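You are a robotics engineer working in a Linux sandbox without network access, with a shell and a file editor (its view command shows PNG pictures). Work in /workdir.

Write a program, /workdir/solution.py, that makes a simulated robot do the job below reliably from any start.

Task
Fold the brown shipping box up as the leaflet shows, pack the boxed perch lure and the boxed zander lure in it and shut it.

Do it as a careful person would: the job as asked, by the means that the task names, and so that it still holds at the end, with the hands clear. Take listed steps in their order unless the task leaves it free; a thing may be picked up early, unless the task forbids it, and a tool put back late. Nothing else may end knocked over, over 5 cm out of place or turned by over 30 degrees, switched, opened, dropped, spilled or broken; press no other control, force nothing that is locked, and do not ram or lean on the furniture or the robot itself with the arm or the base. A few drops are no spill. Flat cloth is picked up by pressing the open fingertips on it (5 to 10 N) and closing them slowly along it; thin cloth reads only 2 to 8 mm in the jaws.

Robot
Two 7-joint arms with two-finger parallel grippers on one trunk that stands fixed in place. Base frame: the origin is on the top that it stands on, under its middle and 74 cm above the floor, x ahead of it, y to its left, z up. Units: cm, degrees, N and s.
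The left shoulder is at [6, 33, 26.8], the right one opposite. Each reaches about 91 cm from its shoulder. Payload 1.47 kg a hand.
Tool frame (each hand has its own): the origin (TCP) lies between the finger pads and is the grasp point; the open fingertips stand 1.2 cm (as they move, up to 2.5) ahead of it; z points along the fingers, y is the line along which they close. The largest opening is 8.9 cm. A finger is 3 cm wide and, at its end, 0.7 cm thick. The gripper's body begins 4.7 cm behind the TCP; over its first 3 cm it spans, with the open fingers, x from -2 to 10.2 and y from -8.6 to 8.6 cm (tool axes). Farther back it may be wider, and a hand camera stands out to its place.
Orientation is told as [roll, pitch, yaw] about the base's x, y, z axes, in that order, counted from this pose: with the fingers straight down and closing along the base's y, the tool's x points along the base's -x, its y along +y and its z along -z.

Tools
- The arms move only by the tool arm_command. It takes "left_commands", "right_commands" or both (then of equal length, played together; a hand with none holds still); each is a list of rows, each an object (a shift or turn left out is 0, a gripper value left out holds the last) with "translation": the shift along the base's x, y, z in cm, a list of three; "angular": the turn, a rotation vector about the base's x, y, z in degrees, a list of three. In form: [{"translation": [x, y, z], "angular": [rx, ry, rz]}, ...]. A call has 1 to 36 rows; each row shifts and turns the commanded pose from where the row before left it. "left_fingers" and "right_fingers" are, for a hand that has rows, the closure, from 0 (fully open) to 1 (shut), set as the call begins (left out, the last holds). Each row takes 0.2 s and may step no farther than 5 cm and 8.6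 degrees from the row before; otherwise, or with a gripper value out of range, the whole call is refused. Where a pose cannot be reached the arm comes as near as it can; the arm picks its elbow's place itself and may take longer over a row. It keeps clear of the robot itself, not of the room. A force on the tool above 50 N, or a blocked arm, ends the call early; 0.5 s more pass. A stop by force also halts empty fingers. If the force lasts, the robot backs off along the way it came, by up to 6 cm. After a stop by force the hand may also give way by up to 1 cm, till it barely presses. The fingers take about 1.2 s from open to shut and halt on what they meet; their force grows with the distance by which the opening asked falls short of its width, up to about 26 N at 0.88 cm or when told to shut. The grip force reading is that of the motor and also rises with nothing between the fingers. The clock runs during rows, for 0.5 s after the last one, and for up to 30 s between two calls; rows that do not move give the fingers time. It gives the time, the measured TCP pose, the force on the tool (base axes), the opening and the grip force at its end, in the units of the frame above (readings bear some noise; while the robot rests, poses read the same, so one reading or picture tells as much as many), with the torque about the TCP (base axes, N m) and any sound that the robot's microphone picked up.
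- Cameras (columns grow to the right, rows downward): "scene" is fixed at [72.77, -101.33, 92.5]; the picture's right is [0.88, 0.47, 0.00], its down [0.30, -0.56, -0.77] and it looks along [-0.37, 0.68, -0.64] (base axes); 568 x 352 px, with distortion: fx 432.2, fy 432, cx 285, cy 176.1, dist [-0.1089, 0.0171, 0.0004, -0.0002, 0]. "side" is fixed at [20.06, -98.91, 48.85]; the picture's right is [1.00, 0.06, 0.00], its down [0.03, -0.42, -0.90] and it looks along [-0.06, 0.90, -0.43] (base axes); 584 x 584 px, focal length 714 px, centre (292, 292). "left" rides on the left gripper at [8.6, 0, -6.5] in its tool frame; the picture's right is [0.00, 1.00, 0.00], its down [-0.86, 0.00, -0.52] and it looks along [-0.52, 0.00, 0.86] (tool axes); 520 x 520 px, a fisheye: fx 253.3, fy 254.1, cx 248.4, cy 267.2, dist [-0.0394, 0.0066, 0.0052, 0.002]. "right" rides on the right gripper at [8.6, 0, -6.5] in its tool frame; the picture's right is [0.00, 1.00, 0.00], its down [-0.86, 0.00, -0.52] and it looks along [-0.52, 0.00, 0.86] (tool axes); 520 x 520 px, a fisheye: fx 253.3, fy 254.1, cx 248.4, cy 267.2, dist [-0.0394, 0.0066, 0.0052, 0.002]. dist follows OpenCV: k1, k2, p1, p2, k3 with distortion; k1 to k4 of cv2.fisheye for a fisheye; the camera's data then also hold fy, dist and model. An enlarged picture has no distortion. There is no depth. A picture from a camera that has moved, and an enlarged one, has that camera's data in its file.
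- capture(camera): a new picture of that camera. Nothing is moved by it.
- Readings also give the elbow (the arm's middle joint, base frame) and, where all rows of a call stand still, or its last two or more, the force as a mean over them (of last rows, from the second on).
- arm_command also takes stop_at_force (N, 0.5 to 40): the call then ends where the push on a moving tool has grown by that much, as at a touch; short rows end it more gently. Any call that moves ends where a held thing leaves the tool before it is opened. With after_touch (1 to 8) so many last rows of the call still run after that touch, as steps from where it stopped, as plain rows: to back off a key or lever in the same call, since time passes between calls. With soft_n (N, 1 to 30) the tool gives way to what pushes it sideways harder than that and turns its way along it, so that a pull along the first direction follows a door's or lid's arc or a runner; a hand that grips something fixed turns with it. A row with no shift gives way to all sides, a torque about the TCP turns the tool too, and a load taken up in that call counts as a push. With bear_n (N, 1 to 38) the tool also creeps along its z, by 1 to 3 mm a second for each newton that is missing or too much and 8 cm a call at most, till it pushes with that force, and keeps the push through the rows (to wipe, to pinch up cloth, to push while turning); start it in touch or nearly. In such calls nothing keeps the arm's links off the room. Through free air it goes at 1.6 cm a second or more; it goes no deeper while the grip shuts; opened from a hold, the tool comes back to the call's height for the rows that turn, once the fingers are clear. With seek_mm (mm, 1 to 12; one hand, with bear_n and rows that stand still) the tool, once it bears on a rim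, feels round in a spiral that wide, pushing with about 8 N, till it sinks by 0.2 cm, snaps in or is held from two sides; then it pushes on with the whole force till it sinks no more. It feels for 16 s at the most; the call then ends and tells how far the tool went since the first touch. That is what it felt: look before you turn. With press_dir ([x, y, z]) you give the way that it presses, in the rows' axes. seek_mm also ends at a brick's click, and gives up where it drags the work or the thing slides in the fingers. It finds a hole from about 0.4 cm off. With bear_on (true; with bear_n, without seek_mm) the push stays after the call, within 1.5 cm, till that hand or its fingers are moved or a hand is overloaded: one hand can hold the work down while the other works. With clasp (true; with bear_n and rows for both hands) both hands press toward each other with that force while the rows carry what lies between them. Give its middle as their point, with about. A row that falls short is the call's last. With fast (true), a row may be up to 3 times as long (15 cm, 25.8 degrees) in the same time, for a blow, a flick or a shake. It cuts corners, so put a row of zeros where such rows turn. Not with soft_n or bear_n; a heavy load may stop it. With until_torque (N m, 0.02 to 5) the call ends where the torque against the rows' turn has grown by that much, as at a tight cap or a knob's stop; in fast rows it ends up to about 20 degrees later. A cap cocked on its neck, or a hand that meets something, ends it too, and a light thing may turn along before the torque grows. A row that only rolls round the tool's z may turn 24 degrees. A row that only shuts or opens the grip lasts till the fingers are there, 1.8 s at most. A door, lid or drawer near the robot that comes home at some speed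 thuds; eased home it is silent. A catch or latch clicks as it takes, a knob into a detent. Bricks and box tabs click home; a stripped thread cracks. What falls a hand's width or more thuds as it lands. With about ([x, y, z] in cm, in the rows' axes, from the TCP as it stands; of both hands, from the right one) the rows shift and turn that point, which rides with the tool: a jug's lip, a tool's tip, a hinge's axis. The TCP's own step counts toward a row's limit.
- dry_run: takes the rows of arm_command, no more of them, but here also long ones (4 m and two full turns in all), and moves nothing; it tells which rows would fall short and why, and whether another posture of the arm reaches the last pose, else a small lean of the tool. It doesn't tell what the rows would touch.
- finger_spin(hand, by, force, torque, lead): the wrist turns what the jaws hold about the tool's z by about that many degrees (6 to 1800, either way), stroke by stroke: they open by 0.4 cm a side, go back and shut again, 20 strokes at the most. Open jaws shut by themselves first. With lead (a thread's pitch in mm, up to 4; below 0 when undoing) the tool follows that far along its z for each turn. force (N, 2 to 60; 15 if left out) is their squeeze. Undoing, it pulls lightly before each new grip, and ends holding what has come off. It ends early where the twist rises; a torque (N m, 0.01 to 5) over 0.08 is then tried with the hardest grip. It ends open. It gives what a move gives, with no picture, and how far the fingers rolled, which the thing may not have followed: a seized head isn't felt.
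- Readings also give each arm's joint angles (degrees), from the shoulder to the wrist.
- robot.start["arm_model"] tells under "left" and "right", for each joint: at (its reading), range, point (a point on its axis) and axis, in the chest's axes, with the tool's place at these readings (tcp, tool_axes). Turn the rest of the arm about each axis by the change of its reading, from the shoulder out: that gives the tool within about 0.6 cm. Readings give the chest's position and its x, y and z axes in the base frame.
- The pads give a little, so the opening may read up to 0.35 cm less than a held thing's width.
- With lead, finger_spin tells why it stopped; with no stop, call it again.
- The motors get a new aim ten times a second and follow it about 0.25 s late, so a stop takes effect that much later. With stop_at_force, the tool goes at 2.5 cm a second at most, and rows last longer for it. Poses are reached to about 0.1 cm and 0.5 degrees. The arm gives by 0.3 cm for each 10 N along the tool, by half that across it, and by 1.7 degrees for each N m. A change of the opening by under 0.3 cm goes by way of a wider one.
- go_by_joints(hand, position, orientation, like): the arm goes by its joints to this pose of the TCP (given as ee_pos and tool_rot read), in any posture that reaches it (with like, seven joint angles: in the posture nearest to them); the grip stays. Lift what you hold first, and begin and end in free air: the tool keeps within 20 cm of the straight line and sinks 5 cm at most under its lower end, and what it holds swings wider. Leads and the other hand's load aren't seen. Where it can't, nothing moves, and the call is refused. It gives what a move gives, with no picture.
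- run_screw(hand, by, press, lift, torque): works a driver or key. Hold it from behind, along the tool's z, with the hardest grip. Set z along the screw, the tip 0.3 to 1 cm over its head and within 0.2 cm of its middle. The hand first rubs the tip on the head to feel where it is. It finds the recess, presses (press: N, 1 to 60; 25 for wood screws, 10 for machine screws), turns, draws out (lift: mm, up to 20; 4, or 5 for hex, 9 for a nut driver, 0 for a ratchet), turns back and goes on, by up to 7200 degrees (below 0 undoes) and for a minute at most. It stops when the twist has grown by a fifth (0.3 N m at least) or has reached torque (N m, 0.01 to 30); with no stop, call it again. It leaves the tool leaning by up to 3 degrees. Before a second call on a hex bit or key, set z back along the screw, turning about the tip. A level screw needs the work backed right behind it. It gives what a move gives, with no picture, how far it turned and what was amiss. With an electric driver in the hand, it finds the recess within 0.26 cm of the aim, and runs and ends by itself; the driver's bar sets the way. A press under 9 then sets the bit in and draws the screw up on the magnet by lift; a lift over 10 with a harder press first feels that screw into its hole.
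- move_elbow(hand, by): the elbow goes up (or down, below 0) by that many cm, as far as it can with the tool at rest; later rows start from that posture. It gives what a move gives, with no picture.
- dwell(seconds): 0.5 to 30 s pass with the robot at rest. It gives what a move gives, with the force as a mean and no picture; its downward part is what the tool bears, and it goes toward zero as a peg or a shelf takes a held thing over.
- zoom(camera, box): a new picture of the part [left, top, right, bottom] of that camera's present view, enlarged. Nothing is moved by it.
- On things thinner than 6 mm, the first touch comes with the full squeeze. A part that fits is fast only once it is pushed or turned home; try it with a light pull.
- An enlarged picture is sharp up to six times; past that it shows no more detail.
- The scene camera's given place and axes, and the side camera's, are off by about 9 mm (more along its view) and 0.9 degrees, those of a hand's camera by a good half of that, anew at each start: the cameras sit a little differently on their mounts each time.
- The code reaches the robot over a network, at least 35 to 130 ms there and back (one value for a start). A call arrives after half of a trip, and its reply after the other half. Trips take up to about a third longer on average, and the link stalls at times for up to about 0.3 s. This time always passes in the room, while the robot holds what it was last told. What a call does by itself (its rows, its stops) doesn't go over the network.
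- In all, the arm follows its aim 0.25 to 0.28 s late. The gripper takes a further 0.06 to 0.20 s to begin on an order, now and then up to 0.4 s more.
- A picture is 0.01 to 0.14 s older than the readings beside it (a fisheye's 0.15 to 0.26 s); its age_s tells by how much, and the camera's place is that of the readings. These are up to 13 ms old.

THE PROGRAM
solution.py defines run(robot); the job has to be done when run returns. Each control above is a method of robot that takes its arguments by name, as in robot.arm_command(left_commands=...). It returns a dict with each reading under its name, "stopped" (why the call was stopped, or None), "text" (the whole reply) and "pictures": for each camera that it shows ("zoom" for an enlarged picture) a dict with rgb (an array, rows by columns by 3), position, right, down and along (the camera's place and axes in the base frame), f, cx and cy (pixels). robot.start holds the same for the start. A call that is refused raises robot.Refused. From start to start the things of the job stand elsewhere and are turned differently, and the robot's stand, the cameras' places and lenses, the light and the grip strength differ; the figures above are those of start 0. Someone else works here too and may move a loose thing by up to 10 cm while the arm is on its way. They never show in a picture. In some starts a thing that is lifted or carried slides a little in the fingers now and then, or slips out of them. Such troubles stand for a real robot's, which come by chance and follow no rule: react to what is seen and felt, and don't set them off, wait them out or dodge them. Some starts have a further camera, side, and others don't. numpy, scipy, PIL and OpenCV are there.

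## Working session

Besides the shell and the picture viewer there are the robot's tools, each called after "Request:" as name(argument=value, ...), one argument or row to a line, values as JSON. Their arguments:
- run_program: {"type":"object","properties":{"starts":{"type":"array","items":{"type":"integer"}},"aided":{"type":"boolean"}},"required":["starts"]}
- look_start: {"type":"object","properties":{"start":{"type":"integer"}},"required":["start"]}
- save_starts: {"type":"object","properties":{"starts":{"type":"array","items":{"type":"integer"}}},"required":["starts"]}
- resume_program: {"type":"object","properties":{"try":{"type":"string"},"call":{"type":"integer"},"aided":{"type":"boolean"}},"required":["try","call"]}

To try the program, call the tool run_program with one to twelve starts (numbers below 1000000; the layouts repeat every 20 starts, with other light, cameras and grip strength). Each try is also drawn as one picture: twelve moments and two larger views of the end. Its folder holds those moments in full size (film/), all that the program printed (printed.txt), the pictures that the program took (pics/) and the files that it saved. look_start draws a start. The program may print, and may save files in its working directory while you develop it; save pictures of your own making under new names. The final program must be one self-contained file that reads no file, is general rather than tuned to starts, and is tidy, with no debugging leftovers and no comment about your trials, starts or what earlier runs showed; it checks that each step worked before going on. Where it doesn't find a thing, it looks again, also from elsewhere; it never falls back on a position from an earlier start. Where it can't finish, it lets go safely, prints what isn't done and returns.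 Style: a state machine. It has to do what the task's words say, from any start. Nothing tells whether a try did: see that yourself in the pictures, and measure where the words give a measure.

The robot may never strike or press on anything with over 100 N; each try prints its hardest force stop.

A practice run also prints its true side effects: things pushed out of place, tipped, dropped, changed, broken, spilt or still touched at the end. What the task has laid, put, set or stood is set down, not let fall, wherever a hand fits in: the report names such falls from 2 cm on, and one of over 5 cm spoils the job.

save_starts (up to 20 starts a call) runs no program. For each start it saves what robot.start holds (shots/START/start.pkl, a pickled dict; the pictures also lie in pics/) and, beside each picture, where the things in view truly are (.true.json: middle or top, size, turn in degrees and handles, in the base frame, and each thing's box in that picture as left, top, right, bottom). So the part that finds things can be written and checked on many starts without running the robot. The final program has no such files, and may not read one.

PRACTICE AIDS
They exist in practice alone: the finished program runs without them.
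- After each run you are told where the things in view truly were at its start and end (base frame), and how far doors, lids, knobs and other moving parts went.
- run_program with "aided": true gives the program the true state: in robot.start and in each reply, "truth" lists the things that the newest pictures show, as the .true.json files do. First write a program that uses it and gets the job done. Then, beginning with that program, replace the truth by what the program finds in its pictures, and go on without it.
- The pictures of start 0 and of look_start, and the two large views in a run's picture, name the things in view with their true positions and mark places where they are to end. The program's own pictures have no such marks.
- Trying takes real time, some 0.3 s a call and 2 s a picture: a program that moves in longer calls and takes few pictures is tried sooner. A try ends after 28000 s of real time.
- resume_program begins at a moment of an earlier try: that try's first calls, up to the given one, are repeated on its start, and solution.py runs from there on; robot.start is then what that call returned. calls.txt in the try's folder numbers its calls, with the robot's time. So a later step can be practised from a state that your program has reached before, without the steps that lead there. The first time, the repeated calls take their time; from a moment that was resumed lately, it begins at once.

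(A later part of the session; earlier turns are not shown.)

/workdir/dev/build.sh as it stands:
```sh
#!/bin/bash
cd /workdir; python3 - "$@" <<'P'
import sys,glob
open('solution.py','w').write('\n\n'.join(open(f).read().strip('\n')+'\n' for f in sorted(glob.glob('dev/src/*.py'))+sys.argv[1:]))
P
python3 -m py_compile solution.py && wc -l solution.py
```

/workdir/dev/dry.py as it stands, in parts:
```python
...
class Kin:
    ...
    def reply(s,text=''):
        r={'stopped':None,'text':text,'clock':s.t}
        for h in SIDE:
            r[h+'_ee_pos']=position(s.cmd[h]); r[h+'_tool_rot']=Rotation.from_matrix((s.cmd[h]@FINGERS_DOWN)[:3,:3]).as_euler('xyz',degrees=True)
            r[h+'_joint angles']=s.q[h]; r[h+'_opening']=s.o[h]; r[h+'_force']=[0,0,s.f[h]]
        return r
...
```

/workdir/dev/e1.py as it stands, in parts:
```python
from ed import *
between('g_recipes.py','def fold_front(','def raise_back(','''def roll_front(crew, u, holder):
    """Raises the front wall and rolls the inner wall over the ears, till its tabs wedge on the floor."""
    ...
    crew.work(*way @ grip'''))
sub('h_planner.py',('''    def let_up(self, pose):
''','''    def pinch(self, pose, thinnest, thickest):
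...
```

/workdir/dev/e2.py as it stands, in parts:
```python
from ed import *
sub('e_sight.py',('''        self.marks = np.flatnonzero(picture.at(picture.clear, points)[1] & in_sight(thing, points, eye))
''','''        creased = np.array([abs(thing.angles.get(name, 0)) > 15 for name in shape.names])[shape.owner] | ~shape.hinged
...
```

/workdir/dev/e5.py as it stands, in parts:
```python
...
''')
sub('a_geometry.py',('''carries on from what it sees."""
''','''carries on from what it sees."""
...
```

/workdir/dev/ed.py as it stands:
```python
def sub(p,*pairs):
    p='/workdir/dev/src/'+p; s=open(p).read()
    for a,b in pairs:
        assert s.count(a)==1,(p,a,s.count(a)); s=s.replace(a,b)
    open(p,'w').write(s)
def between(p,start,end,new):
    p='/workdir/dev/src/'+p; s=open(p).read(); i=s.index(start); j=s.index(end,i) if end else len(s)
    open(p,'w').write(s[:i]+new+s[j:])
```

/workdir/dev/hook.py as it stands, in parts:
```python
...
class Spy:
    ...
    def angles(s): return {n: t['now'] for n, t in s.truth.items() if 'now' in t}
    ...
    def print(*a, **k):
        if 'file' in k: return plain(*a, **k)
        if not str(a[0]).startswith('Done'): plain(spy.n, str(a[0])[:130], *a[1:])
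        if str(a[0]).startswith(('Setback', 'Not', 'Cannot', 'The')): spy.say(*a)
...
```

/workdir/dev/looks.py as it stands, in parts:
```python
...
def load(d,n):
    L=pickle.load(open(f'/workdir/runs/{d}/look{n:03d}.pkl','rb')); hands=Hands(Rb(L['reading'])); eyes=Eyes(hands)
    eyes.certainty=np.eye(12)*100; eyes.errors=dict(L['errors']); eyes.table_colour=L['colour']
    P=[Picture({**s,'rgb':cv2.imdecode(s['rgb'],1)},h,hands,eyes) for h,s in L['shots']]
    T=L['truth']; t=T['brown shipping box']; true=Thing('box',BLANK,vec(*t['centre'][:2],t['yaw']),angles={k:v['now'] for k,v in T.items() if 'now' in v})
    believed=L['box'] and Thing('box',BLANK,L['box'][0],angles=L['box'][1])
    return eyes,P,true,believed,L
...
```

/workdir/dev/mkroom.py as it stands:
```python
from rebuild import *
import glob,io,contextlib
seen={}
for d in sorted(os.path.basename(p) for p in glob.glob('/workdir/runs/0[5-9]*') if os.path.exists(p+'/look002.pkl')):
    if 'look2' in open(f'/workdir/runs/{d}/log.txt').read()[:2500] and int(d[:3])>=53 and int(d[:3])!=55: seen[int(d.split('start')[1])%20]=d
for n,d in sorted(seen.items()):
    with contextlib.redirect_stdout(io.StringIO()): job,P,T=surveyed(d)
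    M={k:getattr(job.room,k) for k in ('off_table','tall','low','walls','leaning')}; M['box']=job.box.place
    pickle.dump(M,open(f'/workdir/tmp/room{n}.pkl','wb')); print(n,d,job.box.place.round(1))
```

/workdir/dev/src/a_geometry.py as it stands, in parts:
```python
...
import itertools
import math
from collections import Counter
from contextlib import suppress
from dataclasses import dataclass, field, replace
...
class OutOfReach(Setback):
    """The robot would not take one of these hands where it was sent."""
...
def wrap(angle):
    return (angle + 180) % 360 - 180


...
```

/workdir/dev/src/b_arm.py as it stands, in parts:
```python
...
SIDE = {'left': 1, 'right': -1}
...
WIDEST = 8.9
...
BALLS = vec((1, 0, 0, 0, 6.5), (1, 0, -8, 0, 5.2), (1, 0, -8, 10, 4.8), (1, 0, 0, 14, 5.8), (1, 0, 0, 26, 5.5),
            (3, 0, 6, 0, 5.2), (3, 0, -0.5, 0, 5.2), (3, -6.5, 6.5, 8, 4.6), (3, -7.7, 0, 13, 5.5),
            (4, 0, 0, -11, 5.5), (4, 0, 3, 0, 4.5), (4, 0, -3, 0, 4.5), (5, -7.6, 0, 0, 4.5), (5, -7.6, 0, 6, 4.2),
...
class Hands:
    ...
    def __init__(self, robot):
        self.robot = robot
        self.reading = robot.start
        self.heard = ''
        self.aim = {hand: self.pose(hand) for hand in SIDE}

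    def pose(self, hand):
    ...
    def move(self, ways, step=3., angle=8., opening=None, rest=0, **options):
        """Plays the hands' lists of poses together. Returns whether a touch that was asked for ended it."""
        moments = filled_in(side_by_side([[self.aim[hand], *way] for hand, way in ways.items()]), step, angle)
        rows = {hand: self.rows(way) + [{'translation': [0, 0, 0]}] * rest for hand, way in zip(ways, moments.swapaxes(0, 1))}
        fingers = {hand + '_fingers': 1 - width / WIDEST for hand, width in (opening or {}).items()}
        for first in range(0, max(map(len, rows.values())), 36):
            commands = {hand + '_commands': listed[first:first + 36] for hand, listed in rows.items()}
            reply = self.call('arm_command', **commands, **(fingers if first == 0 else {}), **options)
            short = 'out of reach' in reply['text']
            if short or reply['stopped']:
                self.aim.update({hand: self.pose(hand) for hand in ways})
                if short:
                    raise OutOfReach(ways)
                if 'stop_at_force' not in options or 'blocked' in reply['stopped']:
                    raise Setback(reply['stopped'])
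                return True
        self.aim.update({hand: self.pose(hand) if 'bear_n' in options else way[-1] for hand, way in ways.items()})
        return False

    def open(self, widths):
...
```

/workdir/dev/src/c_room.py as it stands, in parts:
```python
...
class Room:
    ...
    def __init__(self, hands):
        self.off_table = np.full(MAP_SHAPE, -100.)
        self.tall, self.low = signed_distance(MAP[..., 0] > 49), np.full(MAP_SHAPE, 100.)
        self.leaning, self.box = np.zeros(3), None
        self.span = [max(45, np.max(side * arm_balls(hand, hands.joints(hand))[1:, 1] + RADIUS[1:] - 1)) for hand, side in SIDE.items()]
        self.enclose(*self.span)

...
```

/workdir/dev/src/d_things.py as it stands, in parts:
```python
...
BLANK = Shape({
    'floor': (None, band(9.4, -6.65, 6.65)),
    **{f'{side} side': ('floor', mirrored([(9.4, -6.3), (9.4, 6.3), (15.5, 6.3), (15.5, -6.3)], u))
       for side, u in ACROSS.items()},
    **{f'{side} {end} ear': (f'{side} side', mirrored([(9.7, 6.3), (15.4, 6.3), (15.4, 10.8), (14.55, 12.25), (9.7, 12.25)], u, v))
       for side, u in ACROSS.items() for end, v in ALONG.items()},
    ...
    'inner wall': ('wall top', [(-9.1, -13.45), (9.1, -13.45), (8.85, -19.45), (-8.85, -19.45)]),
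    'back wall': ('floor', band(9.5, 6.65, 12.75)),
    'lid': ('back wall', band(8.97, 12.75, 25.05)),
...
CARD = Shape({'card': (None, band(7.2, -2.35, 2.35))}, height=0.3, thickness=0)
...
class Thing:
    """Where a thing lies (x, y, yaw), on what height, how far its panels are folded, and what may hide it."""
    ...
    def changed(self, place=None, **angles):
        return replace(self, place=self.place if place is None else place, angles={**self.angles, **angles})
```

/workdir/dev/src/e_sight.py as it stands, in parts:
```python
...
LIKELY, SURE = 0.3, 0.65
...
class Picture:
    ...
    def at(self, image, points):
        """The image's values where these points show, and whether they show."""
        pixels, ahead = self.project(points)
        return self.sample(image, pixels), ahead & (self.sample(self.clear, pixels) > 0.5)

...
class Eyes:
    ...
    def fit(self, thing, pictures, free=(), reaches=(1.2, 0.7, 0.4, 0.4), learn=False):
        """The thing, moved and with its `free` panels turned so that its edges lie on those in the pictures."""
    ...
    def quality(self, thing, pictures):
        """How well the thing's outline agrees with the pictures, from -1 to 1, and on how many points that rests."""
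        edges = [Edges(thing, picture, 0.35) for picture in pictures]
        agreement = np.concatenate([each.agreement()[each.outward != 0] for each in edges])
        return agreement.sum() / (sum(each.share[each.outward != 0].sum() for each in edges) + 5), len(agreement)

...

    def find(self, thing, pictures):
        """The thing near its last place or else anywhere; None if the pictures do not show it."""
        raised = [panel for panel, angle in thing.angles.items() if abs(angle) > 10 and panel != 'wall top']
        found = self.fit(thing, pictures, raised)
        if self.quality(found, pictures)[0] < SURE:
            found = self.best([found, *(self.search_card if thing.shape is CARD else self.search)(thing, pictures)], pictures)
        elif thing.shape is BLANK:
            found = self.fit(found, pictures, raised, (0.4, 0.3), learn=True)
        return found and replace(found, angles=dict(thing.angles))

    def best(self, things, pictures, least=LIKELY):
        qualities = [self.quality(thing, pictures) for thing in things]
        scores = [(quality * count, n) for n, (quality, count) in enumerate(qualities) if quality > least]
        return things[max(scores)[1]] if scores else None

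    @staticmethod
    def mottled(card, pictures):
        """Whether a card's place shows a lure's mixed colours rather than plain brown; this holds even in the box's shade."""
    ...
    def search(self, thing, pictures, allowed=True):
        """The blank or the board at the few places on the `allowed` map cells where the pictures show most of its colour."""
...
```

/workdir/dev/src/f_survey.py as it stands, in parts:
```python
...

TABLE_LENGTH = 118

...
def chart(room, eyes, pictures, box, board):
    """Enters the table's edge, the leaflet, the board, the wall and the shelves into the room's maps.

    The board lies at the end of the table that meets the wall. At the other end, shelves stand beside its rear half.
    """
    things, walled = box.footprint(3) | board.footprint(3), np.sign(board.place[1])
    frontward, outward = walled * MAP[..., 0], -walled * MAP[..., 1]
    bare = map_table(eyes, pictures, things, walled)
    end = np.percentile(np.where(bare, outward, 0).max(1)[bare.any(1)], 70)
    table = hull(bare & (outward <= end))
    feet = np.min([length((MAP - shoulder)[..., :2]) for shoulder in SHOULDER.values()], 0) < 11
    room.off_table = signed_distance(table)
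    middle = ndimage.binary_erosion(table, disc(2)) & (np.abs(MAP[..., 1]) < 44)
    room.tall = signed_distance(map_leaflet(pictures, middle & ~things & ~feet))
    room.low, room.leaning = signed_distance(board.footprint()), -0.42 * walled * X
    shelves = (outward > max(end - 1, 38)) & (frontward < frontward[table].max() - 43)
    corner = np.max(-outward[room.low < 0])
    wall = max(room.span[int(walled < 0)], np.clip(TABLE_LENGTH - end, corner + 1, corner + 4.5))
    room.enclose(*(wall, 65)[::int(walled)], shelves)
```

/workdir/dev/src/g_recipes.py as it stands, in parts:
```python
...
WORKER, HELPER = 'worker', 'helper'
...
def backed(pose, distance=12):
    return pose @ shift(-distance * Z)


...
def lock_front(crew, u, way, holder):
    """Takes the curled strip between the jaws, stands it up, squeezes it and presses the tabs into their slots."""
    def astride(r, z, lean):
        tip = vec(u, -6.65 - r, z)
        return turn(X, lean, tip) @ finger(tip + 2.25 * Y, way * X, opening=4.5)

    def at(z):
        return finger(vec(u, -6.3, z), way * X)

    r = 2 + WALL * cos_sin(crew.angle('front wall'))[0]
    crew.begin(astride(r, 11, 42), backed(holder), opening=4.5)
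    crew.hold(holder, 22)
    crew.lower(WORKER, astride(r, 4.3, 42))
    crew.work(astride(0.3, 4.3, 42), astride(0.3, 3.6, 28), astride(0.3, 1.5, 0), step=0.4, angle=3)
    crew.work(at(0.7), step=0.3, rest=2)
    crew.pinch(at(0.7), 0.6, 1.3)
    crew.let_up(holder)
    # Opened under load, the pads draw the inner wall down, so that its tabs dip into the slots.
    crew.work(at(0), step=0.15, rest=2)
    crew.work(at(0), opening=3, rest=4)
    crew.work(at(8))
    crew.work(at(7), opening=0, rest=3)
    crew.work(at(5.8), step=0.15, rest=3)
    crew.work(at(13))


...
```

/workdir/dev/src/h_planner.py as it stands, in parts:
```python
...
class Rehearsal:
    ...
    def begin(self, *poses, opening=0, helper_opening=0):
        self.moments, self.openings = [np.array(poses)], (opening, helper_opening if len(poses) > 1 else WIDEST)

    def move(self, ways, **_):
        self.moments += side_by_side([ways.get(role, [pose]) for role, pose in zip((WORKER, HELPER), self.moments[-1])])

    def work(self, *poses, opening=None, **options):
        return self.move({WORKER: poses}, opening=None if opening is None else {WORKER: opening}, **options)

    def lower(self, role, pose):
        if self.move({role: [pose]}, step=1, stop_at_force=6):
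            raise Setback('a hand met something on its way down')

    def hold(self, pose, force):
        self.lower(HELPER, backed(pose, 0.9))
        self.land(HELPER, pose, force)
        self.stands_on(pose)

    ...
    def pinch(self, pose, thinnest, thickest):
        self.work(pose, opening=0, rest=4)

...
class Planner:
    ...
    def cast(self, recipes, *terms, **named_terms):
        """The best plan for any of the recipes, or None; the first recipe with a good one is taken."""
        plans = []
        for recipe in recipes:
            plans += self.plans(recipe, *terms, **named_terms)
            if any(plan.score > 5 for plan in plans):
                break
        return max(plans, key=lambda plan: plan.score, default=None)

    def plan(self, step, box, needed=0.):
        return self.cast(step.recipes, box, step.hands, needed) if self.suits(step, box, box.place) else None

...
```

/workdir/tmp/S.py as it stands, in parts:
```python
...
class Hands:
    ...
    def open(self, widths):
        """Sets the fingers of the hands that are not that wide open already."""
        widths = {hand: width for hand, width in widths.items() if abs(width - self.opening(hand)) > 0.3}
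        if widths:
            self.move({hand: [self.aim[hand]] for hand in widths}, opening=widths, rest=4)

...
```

```bash
cd /workdir/dev; cp -r src ../tmp/bak/src065; cat > /tmp/e.py <<'E'
from ed import *
sub('a_geometry.py',("import math\n","import math\nimport re\n"))
sub('b_arm.py',
("(3, 0, 6, 0, 5.2), (3, 0, -0.5, 0, 5.2)","(3, 0, 7.8, 0, 6), (3, 0, -0.5, 0, 5.2)"),
("        self.heard = ''\n","        self.heard = ''\n        self.shut = dict.fromkeys(SIDE, False)\n"),
("""        fingers = {hand + '_fingers': 1 - width / WIDEST for hand, width in (opening or {}).items()}
""","""        fingers = {hand + '_fingers': 1 - width / WIDEST for hand, width in (opening or {}).items()}
        self.shut.update({hand: width == 0 for hand, width in (opening or {}).items()})
"""),
("""                    raise OutOfReach(ways)
                if 'stop_at_force'""","""                    raise OutOfReach(ways)
                lost = re.search(r'row (\\d+) \\((\\w+) hand\\): the held thing left', reply['stopped'])
                if lost and not self.shut[lost[2]]:
                    # Open jaws hold nothing; card has only brushed both pads.
                    remaining = moments[min(first + int(lost[1]), len(moments) - 1):].swapaxes(0, 1)
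                    return self.move(dict(zip(ways, remaining)), step, angle, rest=rest, **options)
                if 'stop_at_force'"""))
sub('c_room.py',("self.span = [max(45, ","self.span = [max(47, "))
sub('f_survey.py',("TABLE_LENGTH = 118","TABLE_LENGTH = 116.5"),("corner + 1, corner + 4.5","corner + 1, corner + 6"))
sub('g_recipes.py',
("""    crew.begin(astride(r, 11, 42), backed(holder), opening=4.5)
    crew.hold(holder, 22)
    crew.lower(WORKER, astride(r, 4.3, 42))
    crew.work(astride(0.3, 4.3, 42), astride(0.3, 3.6, 28), astride(0.3, 1.5, 0), step=0.4, angle=3)
    crew.work(at(0.7), step=0.3, rest=2)
    crew.pinch(at(0.7), 0.6, 1.3)
""","""    way_in = [astride(r, 4.3, 42), astride(0.3, 4.3, 42), astride(0.3, 3.6, 28), astride(0.3, 1.5, 0)]
    crew.begin(astride(r, 11, 42), backed(holder), opening=4.5)
    crew.hold(holder, 22)
    crew.lower(WORKER, way_in[0])
    crew.work(*way_in[1:], step=0.4, angle=3)
    crew.work(at(0.7), step=0.3, rest=2)
    try:
        crew.pinch(at(0.7), 0.6, 1.3)
    except Setback:
        # The strip would catch on jaws that rose straight up, and lift the box.
        crew.work(*way_in[::-1], opening=4.5, step=0.4, angle=3)
        raise
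"""))
sub('h_planner.py',("if any(plan.score > 5 for plan in plans):","if any(plan.score > (5 if len(plan.ways) > 1 else 7.5) for plan in plans):"))
between('e_sight.py',"    def find(self, thing, pictures):","    def best(self",'''    def find(self, thing, pictures):
        """The thing near its last place or else anywhere; None if the pictures do not show it."""
        raised = [panel for panel, angle in thing.angles.items() if abs(angle) > 10 and panel != 'wall top']
        found = self.fit(thing, pictures, raised)
        if self.quality(found, pictures)[0] < SURE and thing.shape is BLANK and 'back wall' not in raised:
            # A lid that no longer lies flat shifts much of the outline.
            guesses = [self.fit(thing.changed(**{'back wall': angle}), pictures, raised) for angle in (0, 3, 6, 9)]
            lifted = self.best(guesses, pictures, SURE)
            if lifted:
                thing, found = thing.changed(**{'back wall': lifted.angles['back wall']}), lifted
        if self.quality(found, pictures)[0] < SURE:
            found = self.best([found, *(self.search_card if thing.shape is CARD else self.search)(thing, pictures)], pictures)
        elif thing.shape is BLANK:
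            found = self.fit(found, pictures, raised, (0.4, 0.3), learn=True)
        return found and replace(found, angles=dict(thing.angles))

''')
E
PYTHONPATH=. python3 /tmp/e.py; sed -n 60,151p src/a_geometry.py; cat src/d_things.py; cat > t_.py <<'E'
from looks import *
for n in range(32,40):
    try: eyes,P,true,bel,L=load('065_start29',n)
    except Exception as e: break
    bel=Thing('box',BLANK,bel.place,angles={**true.angles,'back wall':0}); t=time.time(); g=eyes.find(bel,P)
    print(n,true.angles['back wall'],g and (wrap(g.place-true.place),g.angles['back wall'],eyes.quality(g,P)),'%.1fs'%(time.time()-t))
E
python3 t_.py
```

```text
def length(a):
    return np.sqrt(dot(a, a))


def unit(a):
    return a / (length(a)[..., None] + 1e-12)


def cos_sin(angle):
    return np.cos(np.radians(angle)), np.sin(np.radians(angle))


def wrap(angle):
    return (angle + 180) % 360 - 180


def shift(offset):
    pose = np.tile(np.eye(4), np.shape(offset)[:-1] + (1, 1))
    pose[..., :3, 3] = offset
    return pose


def turn(axis, angle, about=None):
    """The turn(s) by `angle` round a unit axis through `about`."""
    c, s = (np.asarray(v)[..., None, None] for v in cos_sin(angle))
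    k = np.zeros((4, 4))
    k[:3, :3] = np.cross(np.eye(3), axis)
    pose = np.eye(4) + s * k + (1 - c) * (k @ k)
    return pose if about is None else shift(about) @ pose @ shift(-about)


def placed(place):
    """The pose(s) of something that lies on the table at (x, y, yaw)."""
    place = np.asarray(place, float)
    return shift(place * (1, 1, 0)) @ turn(Z, place[..., 2])


def apply(pose, points):
    return points @ np.swapaxes(pose[..., :3, :3], -1, -2) + pose[..., None, :3, 3]


def position(pose):
    return pose[..., :3, 3]


def motion(start, end):
    """The shift and the rotation vector that lead from one pose to another."""
    spin = Rotation.from_matrix(end[..., :3, :3] @ np.swapaxes(start[..., :3, :3], -1, -2))
    return position(end) - position(start), spin.as_rotvec(degrees=True)


def moved(pose, offset, spin):
    result = shift(position(pose) + offset)
    result[..., :3, :3] = Rotation.from_rotvec(spin, degrees=True).as_matrix() @ pose[..., :3, :3]
    return result


def strides(start, end, step, angle):
    """How many moves of at most `step` and `angle` it takes from some poses to others."""
    offset, spin = motion(start, end)
    return max(1, math.ceil(max(length(offset).max() / step, length(spin).max() / angle) - 1e-6))


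def filled_in(way, step, angle):
    result = [way[0]]
    for start, end in zip(way, way[1:]):
        (offset, spin), n = motion(start, end), strides(start, end, step, angle)
        result += [moved(start, offset * i / n, spin * i / n) for i in range(1, n + 1)]
    return np.array(result)


def thinned(way, step, angle):
    result = [way[0]]
    for poses in way[1:-1]:
        if strides(result[-1], poses, step, angle) > 1:
            result.append(poses)
    return np.array(result + [way[-1]])


def side_by_side(ways):
    """Several ways as one list of moments; a way that is shorter stays at its end."""
    return [np.array([way[min(i, len(way) - 1)] for way in ways]) for i in range(max(map(len, ways)))]


def block(xs, ys, zs):
    return vec(*itertools.product(xs, ys, zs))


def segment_distance(points, start, end):
    along = np.clip(dot(points - start, end - start) / dot(end - start, end - start), 0, 1)
# ---------------------------------------------------------------- the box and the lures

class Shape:
    """Flat convex panels, each given as (parent, outline) and hinged on its outline's first edge."""

    def __init__(self, panels, height, thickness):
        self.names = list(panels)
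        self.parents = [self.names.index(parent or name) for name, (parent, _) in panels.items()]
        self.outlines = [vec(*[(x, y, height) for x, y in outline]) for _, outline in panels.values()]
        self.height, self.thickness = height, thickness
        self.inward = [self.inward_normals(outline) for outline in self.outlines]
        self.rims = [self.spaced(outline, 1.5)[0] for outline in self.outlines]
        marks = [self.edge_marks(i) for i in range(len(panels))]
        self.marks, self.tangents, self.hinged = (np.concatenate(part) for part in zip(*marks))
        self.owner = np.repeat(np.arange(len(panels)), [len(part[0]) for part in marks])

    @staticmethod
    def inward_normals(outline):
        normals = unit(np.cross(Z, np.roll(outline, -1, 0) - outline))
        return normals * np.sign(dot(normals, outline.mean(0) - outline))[:, None]

    @staticmethod
    def spaced(outline, gap, phase=0.):
        """Points along an outline, with the direction and the number of their edge."""
        edges = np.roll(outline, -1, 0) - outline
        counts = np.maximum(np.round(length(edges) / gap), 1).astype(int)
        edge = np.repeat(np.arange(len(outline)), counts)
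        shares = np.concatenate([(np.arange(n) + phase) / n for n in counts])
        return outline[edge] + shares[:, None] * edges[edge], unit(edges)[edge], edge

    def edge_marks(self, i):
        points, tangents, edge = self.spaced(self.outlines[i], 0.8, 0.5)
        keep = np.ones(len(points), bool)
        for child, parent in enumerate(self.parents):
            if parent == i != child:
                keep &= segment_distance(points, *self.outlines[child][:2]) > 0.2
        return points[keep], tangents[keep], (edge[keep] == 0) & (i > 0)

    def frames(self, angles):
        """Each panel's pose, for points given as on the flat blank."""
        frames = [np.eye(4)]
        for i, name in enumerate(self.names[1:], 1):
            fold = turn(np.cross(self.inward[i][0], Z), angles[name], self.outlines[i][0]) if angles.get(name) else np.eye(4)
            frames.append(frames[self.parents[i]] @ fold)
        return np.array(frames)

    def covers(self, i, points, margin=0.):
        return (dot(points[..., None, :] - self.outlines[i], self.inward[i]) > -margin).all(-1)

    def surface(self, angles, gap=2.5):
        """Points spread over all panels, and the panel of each."""
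        points, owners = [], []
        for i, frame in enumerate(self.frames(angles)):
            low, high = self.outlines[i].min(0), self.outlines[i].max(0)
            grid = block(*[np.linspace(low[k] + 0.3, high[k] - 0.3, round((high - low)[k] / gap) + 1) for k in (0, 1)], low[2:])
            points.append(apply(frame, grid[self.covers(i, grid)]))
            owners += [i] * len(points[-1])
        return np.concatenate(points), np.array(owners)


def band(half_width, near, far):
    return [(-half_width, near), (half_width, near), (half_width, far), (-half_width, far)]


def mirrored(outline, across, along=1):
    return [(x * across, y * along) for x, y in outline]


ACROSS = {'right': 1, 'left': -1}
ALONG = {'front': -1, 'back': 1}
BLANK = Shape({
    'floor': (None, band(9.4, -6.65, 6.65)),
    **{f'{side} side': ('floor', mirrored([(9.4, -6.3), (9.4, 6.3), (15.5, 6.3), (15.5, -6.3)], u))
       for side, u in ACROSS.items()},
    **{f'{side} {end} ear': (f'{side} side', mirrored([(9.7, 6.3), (15.4, 6.3), (15.4, 10.8), (14.55, 12.25), (9.7, 12.25)], u, v))
       for side, u in ACROSS.items() for end, v in ALONG.items()},
    'front wall': ('floor', band(9.5, -6.65, -12.75)),
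    'wall top': ('front wall', band(9.1, -12.75, -13.45)),
    'inner wall': ('wall top', [(-9.1, -13.45), (9.1, -13.45), (8.85, -19.45), (-8.85, -19.45)]),
    'back wall': ('floor', band(9.5, 6.65, 12.75)),
    'lid': ('back wall', band(8.97, 12.75, 25.05)),
    'flap': ('lid', [(-8.3, 25.05), (8.3, 25.05), (7.3, 30.3), (-7.3, 30.3)]),
    **{f'{side} wing': ('lid', mirrored([(8.97, 24.3), (8.97, 13.35), (10.2, 13.6), (11.5, 14.6), (12.8, 16.2), (13.7, 17.8),
                                         (14.25, 19.5), (14.25, 22.2)], u)) for side, u in ACROSS.items()},
}, height=0.15, thickness=0.3)

# A lure lies in a clear case on a coloured card; the card is what the cameras see.
CASE = vec(14.5, 4.8, 2)
CARD = Shape({'card': (None, band(7.2, -2.35, 2.35))}, height=0.3, thickness=0)
BOARD = Shape({'board': (None, band(9.5, -13.5, 13.5))}, height=0.5, thickness=1)
BOARD_TOP = 0.9


@dataclass
class Thing:
    """Where a thing lies (x, y, yaw), on what height, how far its panels are folded, and what may hide it."""
    name: str
    shape: Shape
    place: np.ndarray = None
    level: float = 0.
    angles: dict = field(default_factory=dict)
    behind: 'Thing' = None

    @property
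    def pose(self):
        return shift(self.level * Z) @ placed(self.place)

    def frames(self):
        return self.pose @ self.shape.frames(self.angles)

    def footprint(self, margin=0.):
        """The map cells under the thing."""
        return ndimage.distance_transform_edt(~cells_at(apply(self.pose, self.shape.surface(self.angles, 0.6)[0]))) <= margin

    def share_inside(self):
        """How much of a card lies within the walls of the box."""
        if self.behind is None:
            return 0
        points = apply(np.linalg.inv(self.behind.pose) @ self.pose, block(range(-7, 8), range(-2, 3), [0]))
        return (np.abs(points[:, :2]) < (9.6, 6.8)).all(1).mean()

    def changed(self, place=None, **angles):
        return replace(self, place=self.place if place is None else place, angles={**self.angles, **angles})
32 4.0 (array([ 0.1,  0. , -0.3]), 3, (np.float64(0.932389099422026), 338)) 1.0s
33 4.0 (array([ 0.1,  0.2, -0.2]), 3, (np.float64(0.9160885489606915), 317)) 1.0s
34 3.7 (array([0.1, 0.3, 0. ]), 3, (np.float64(0.9385916178160759), 127)) 0.6s
35 5.5 (array([ 0.1,  0. , -0.5]), 0, (np.float64(0.5787572024714741), 351)) 2.2s
36 5.5 (array([ 0.1, -0.3, -0.6]), 0, (np.float64(0.890582098092544), 310)) 0.3s
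37 5.5 (array([-0. , -0.6, -0.5]), 0, (np.float64(0.8419455056270069), 339)) 0.3s
38 5.5 (array([ 0. , -0.5, -0.5]), 0, (np.float64(0.8737118671991962), 325)) 0.3s
39 5.7 (array([-0.1, -0.4, -0. ]), 0, (np.float64(0.9260837783860442), 348)) 0.3s
```

```bash
cd /workdir/dev; cat > /tmp/e.py <<'E'
from ed import *
between('e_sight.py',"    def find(self, thing, pictures):","    def best(self",'''    def find(self, thing, pictures):
        """The thing near its last place or else anywhere; None if the pictures do not show it."""
        raised = [panel for panel, angle in thing.angles.items() if abs(angle) > 10 and panel != 'wall top']
        found = self.fit(thing, pictures, raised)
        if self.quality(found, pictures)[0] < SURE:
            found = self.best([found, *(self.search_card if thing.shape is CARD else self.search)(thing, pictures)], pictures)
            if found and thing.shape is BLANK and 'back wall' not in raised:
                # A lid that no longer lies flat shifts much of the outline.
                guesses = [self.fit(thing.changed(found.place, **{'back wall': angle}), pictures, raised) for angle in (0, 3, 6, 9)]
                found = self.best(guesses, pictures, SURE) or found
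        elif thing.shape is BLANK:
            found = self.fit(found, pictures, raised, (0.4, 0.3), learn=True)
        return found and found.changed(**{panel: thing.angles[panel] for panel in raised})

''')
E
PYTHONPATH=. python3 /tmp/e.py; python3 t_.py; python3 mkroom.py | tr '\n' ';'
```

```text
32 4.0 (array([ 0.1,  0.1, -0.3]), 3, (np.float64(0.9279278362985783), 336)) 2.2s
33 4.0 (array([ 0.1,  0.2, -0.1]), 3, (np.float64(0.9052585732604286), 314)) 2.1s
34 3.7 (array([ 0.2, -0.1, -0.2]), 3, (np.float64(0.9289902090576163), 134)) 1.4s
35 5.5 (array([ 0.1,  0.1, -0.4]), 6, (np.float64(0.9606526450036702), 335)) 2.1s
36 5.5 (array([ 0.1, -0.3, -0.6]), 0, (np.float64(0.890582098092544), 310)) 0.3s
37 5.5 (array([-0. , -0.6, -0.5]), 0, (np.float64(0.8419455056270069), 339)) 0.3s
38 5.5 (array([ 0. , -0.5, -0.5]), 0, (np.float64(0.8737118671991962), 325)) 0.3s
39 5.7 (array([-0.1, -0.4, -0. ]), 0, (np.float64(0.9260837783860442), 348)) 0.3s
0 065_start20 [ 17.7 -16.6 179.8];1 058_start21 [24.8 -8.4 79.7];2 058_start22 [ 21.5  -2.6 113.3];3 065_start23 [ 23.5 -15.1 160. ];5 062_start25 [  9.2 -15.2 356.3];7 056_start27 [20.6 -6.2 73.6];9 065_start29 [ 32.   -8.5 126.1];10 058_start30 [ 8.2 15.4 91.9];13 059_start33 [ 12.  -18.   13.7];14 059_start34 [ 18.1  15.4 145.9];15 054_start15 [33.  11.2 94.9];16 062_start36 [ 16.6 -14.  339.3];17 065_start37 [ 18.7   3.9 139.9];18 062_start38 [  3.7  13.6 173.2];19 062_start39 [16.2 13.5 70.1];
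```

```bash
cd /workdir/dev; python3 - <<'E'
import pickle,numpy as np
for n in (4,6,8,11,12):
    M=pickle.load(open(f'/workdir/tmp/room{n}.pkl','rb')); w=M['walls']; col=w[45+20]; print(n,np.arange(-90,91)[col>0][[0,-1]])
    if np.arange(-90,91)[col>0][-1]<47: w[:,110:]=np.minimum(47.5-np.arange(20,91)[None],np.arange(-45,80)[:,None]+23.5); pickle.dump(M,open(f'/workdir/tmp/room{n}.pkl','wb'))
E
(timeout 550 python3 dry.py 3 5 13 0 4 7 > /tmp/d1.txt 2>&1 &  timeout 550 python3 dry.py 16 18 10 9 14 6 > /tmp/d2.txt 2>&1; wait); cut -c1-700 /tmp/d1.txt /tmp/d2.txt
```

```text
4 [-65  45]
6 [-65  45]
8 [-65  57]
11 [-65  52]
12 [-65  47]
3 cpu 52s robot 1060s calls 384 pics 118 ls:r SLIDE:l(30,-9,-70) rs:r rbei:r SLIDE:l(33,-9,100) rfei:l lfei:r SLIDE:r(27,-9,-80) lbei:l SLIDE:l(33,-24,10) fwo:r fw:r rw:l SLIDE:l(27,-3,-150) f:r lw:l SLIDE:r(33,-18,170) bw:r pick(0,-18):l z13/0.4s ASIDE[30, 0, 180] pick:l pl:l z13/1.0s SLIDE:l(30,-6,-180) pick:r zl:r z14/0.3s l:r <<The box is folded, packed and shut.>> 
     {}
5 cpu 68s robot 1082s calls 398 pics 122 rs:l! SLIDE:l!(21,6,86) ls:r lfei:r rfei:l! SLIDE:l(27,9,156) lbei:r! SLIDE:r(27,0,-4) rbei:l! SLIDE:r(30,3,156) fwo:l fw:l SLIDE:l(36,15,136) lw:r SLIDE:l(33,24,176) f:r SLIDE:r(18,18,-124) rw:r SLIDE:r(24,0,-174) bw:r pick:r! pl:r z38/1.0s pick:r! zl:r! z24/1.6s SLIDE:r(27,-6,-174) l:r <<The box is folded, packed and shut.>> 
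     {}
   SHORT right [-170.6  -13.4   74.8  156.1 -153.6  -30.2  139.5] [-178.7  -11.7   83.4  156.1 -154.3  -27.6  140.5] [ 0.  0. -1.] [0. 0. 0.] 8 9
13 cpu 72s robot 1172s calls 432 pics 136 DRAG:l(18,-6,14) DRAG:l(21,0,14) rs:l SLIDE:l!(30,15,94) ls:r lbei:r SLIDE:l(30,12,144) lfei:l! SLIDE:r(21,3,-6) rbei:l! rfei:r!! SLIDE:r(27,0,154) fwo:l fw:l SLIDE:l!(15,15,-106) rw:r lw:l SLIDE:l!(15,18,-146) SLIDE:l!(36,21,144) f:r SLIDE:l(24,0,-6) bw:l pick:r! pl:r! z13/0.4s pick:r! <<Setback: the right arm cannot go there.>> pick:r! zl:r! z13/1.8s SLIDE:r(27,-6,-176) l:r <<The box is folded, packed and shut.>> 
     {'joint': (-0.8, '-', True)}
0 cpu 46s robot 1018s calls 359 pics 114 DRAG:l(27,-12,180) ls:r SLIDE:r(30,-3,-90) rs:r lbei:l rbei:r SLIDE:l(33,-9,110) rfei:l lfei:r SLIDE:r(33,-24,10) fwo:r fw:r rw:l f:l SLIDE:l(18,-15,-120) lw:l SLIDE:l(33,-18,170) bw:r pick:r pl:r z15/0.3s SLIDE:r(30,-6,180) pick:r zl:r z15/0.5s l:r <<The box is folded, packed and shut.>> 
     {}
4 cpu 36s robot 967s calls 341 pics 110 rs:l SLIDE:r(36,-12,99) ls:r rfei:l lfei:r SLIDE:r(33,-27,-71) lbei:l rbei:r SLIDE:r(36,-27,9) fwo:r fw:r rw:r f:l SLIDE:l(21,-15,-101) lw:l SLIDE:l(33,-18,169) bw:r pick:r pl:r z15/0.3s SLIDE:r(30,-6,179) pick:r zl:r z15/0.3s l:r <<The box is folded, packed and shut.>> 
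     {}
7 cpu 45s robot 1019s calls 365 pics 114 rs:l SLIDE:r(36,-12,94) ls:r rfei:l lfei:r SLIDE:r(33,-6,-86) lbei:l rbei:r SLIDE:r(39,-24,4) fwo:r fw:r f:l rw:l SLIDE:l(21,-18,-96) lw:l SLIDE:l(33,-18,164) bw:r pick:l! z15/0.6s ASIDE[30, 4, 180] pick:l pl:l z13/1.1s SLIDE:l(33,-9,174) pick:r zl:r z14/0.3s l:r <<The box is folded, packed and shut.>> 
     {}
16 cpu 61s robot 1040s calls 378 pics 118 rs:r! SLIDE:r!(18,3,99) ls:r rfei:l! lfei:r! SLIDE:l(24,9,169) lbei:r!! SLIDE:l!(24,-9,19) rbei:l! fwo:r! SLIDE:l(24,0,29) fw:r SLIDE:l(30,18,149) lw:r SLIDE:l(30,21,169) f:r SLIDE:l(12,-15,-91) rw:r SLIDE:r(27,-3,179) bw:r pick:r pl:r z60/1.6s pick:r zl:r z20/1.6s l:r <<The box is folded, packed and shut.>> 
     {}
18 cpu 66s robot 1136s calls 413 pics 130 DRAG:l!(15,9,173) DRAG:r(24,0,173) ls:r SLIDE:l(24,-6,93) rs:l rfei:l SLIDE:r(24,0,103) lfei:r SLIDE:l(21,-9,-67) lbei:l SLIDE:l(24,-9,3) rbei:l!! SLIDE:r(24,6,3) fwo:r! fw:r!! SLIDE:l(18,-18,-17) rw:r SLIDE:l(18,6,-77) SLIDE:r(21,12,-157) lw:l f:r! SLIDE:r(24,0,-177) bw:r pick:l! pl:l! z13/0.2s pick:l! zl:l! z14/1.7s l:r! <<The box is folded, packed and shut.>> 
     {}
10 cpu 67s robot 1122s calls 410 pics 130 DRAG:r(15,3,92) DRAG:r(24,-6,92) rs:l ls:r rfei:l SLIDE:r(24,0,102) lfei:r SLIDE:r!(21,-9,-68) lbei:l SLIDE:l(24,-9,2) rbei:l!! SLIDE:r(24,0,2) fwo:r! SLIDE:r(21,-3,42) fw:r SLIDE:l(18,-18,-18) rw:r SLIDE:l(18,6,-78) SLIDE:r(15,18,-158) lw:l f:r! SLIDE:r(24,0,-178) bw:r pick:l! pl:l! z13/0.2s pick:l! zl:l! z13/1.6s l:r! <<The box is folded, packed and shut.>> 
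     {}
9 cpu 45s robot 971s calls 343 pics 110 ls:r SLIDE:l(39,-12,96) rs:l rfei:l lfei:r SLIDE:l(42,-12,-134) rbei:r SLIDE:l(42,-3,146) lbei:r fwo:l fw:l lw:r SLIDE:r(36,-21,36) f:l rw:l SLIDE:r(33,-18,166) bw:r pick:r pl:r z15/0.5s SLIDE:l(33,-9,176) pick:r zl:r z13/0.6s l:r <<The box is folded, packed and shut.>> 
     {}
14 cpu 61s robot 1117s calls 411 pics 130 DRAG:r(27,3,146) ls:r SLIDE:r(24,9,-104) rs:r SLIDE:r(27,6,56) rfei:l SLIDE:r(27,9,66) lfei:r SLIDE:l(24,-6,-64) lbei:l SLIDE:l(24,-3,-54) rbei:r SLIDE:r(27,0,26) fwo:r fw:r SLIDE:l(27,-15,-4) rw:l SLIDE:r(24,18,-164) f:r lw:l SLIDE:r(24,0,-174) bw:r pick:l! pl:l z28/0.8s pick:l! zl:l! z13/0.2s SLIDE:l(27,-6,-174) l:r <<The box is folded, packed and shut.>> 
     {}
6 cpu 44s robot 983s calls 349 pics 110 rs:l SLIDE:r(36,-12,93) ls:r rfei:l lfei:r SLIDE:r(33,-6,-87) lbei:l rbei:r SLIDE:r(39,-21,3) fwo:r fw:r rw:r f:l SLIDE:r(39,6,173) lw:r SLIDE:l(33,-18,163) bw:r pick:l pl:l z13/0.5s SLIDE:l(33,-9,173) pick:r zl:r z15/0.5s l:r <<The box is folded, packed and shut.>> 
     {}
```

```bash
cd /workdir; dev/build.sh dev/hook.py
```

```text
2250 solution.py
```

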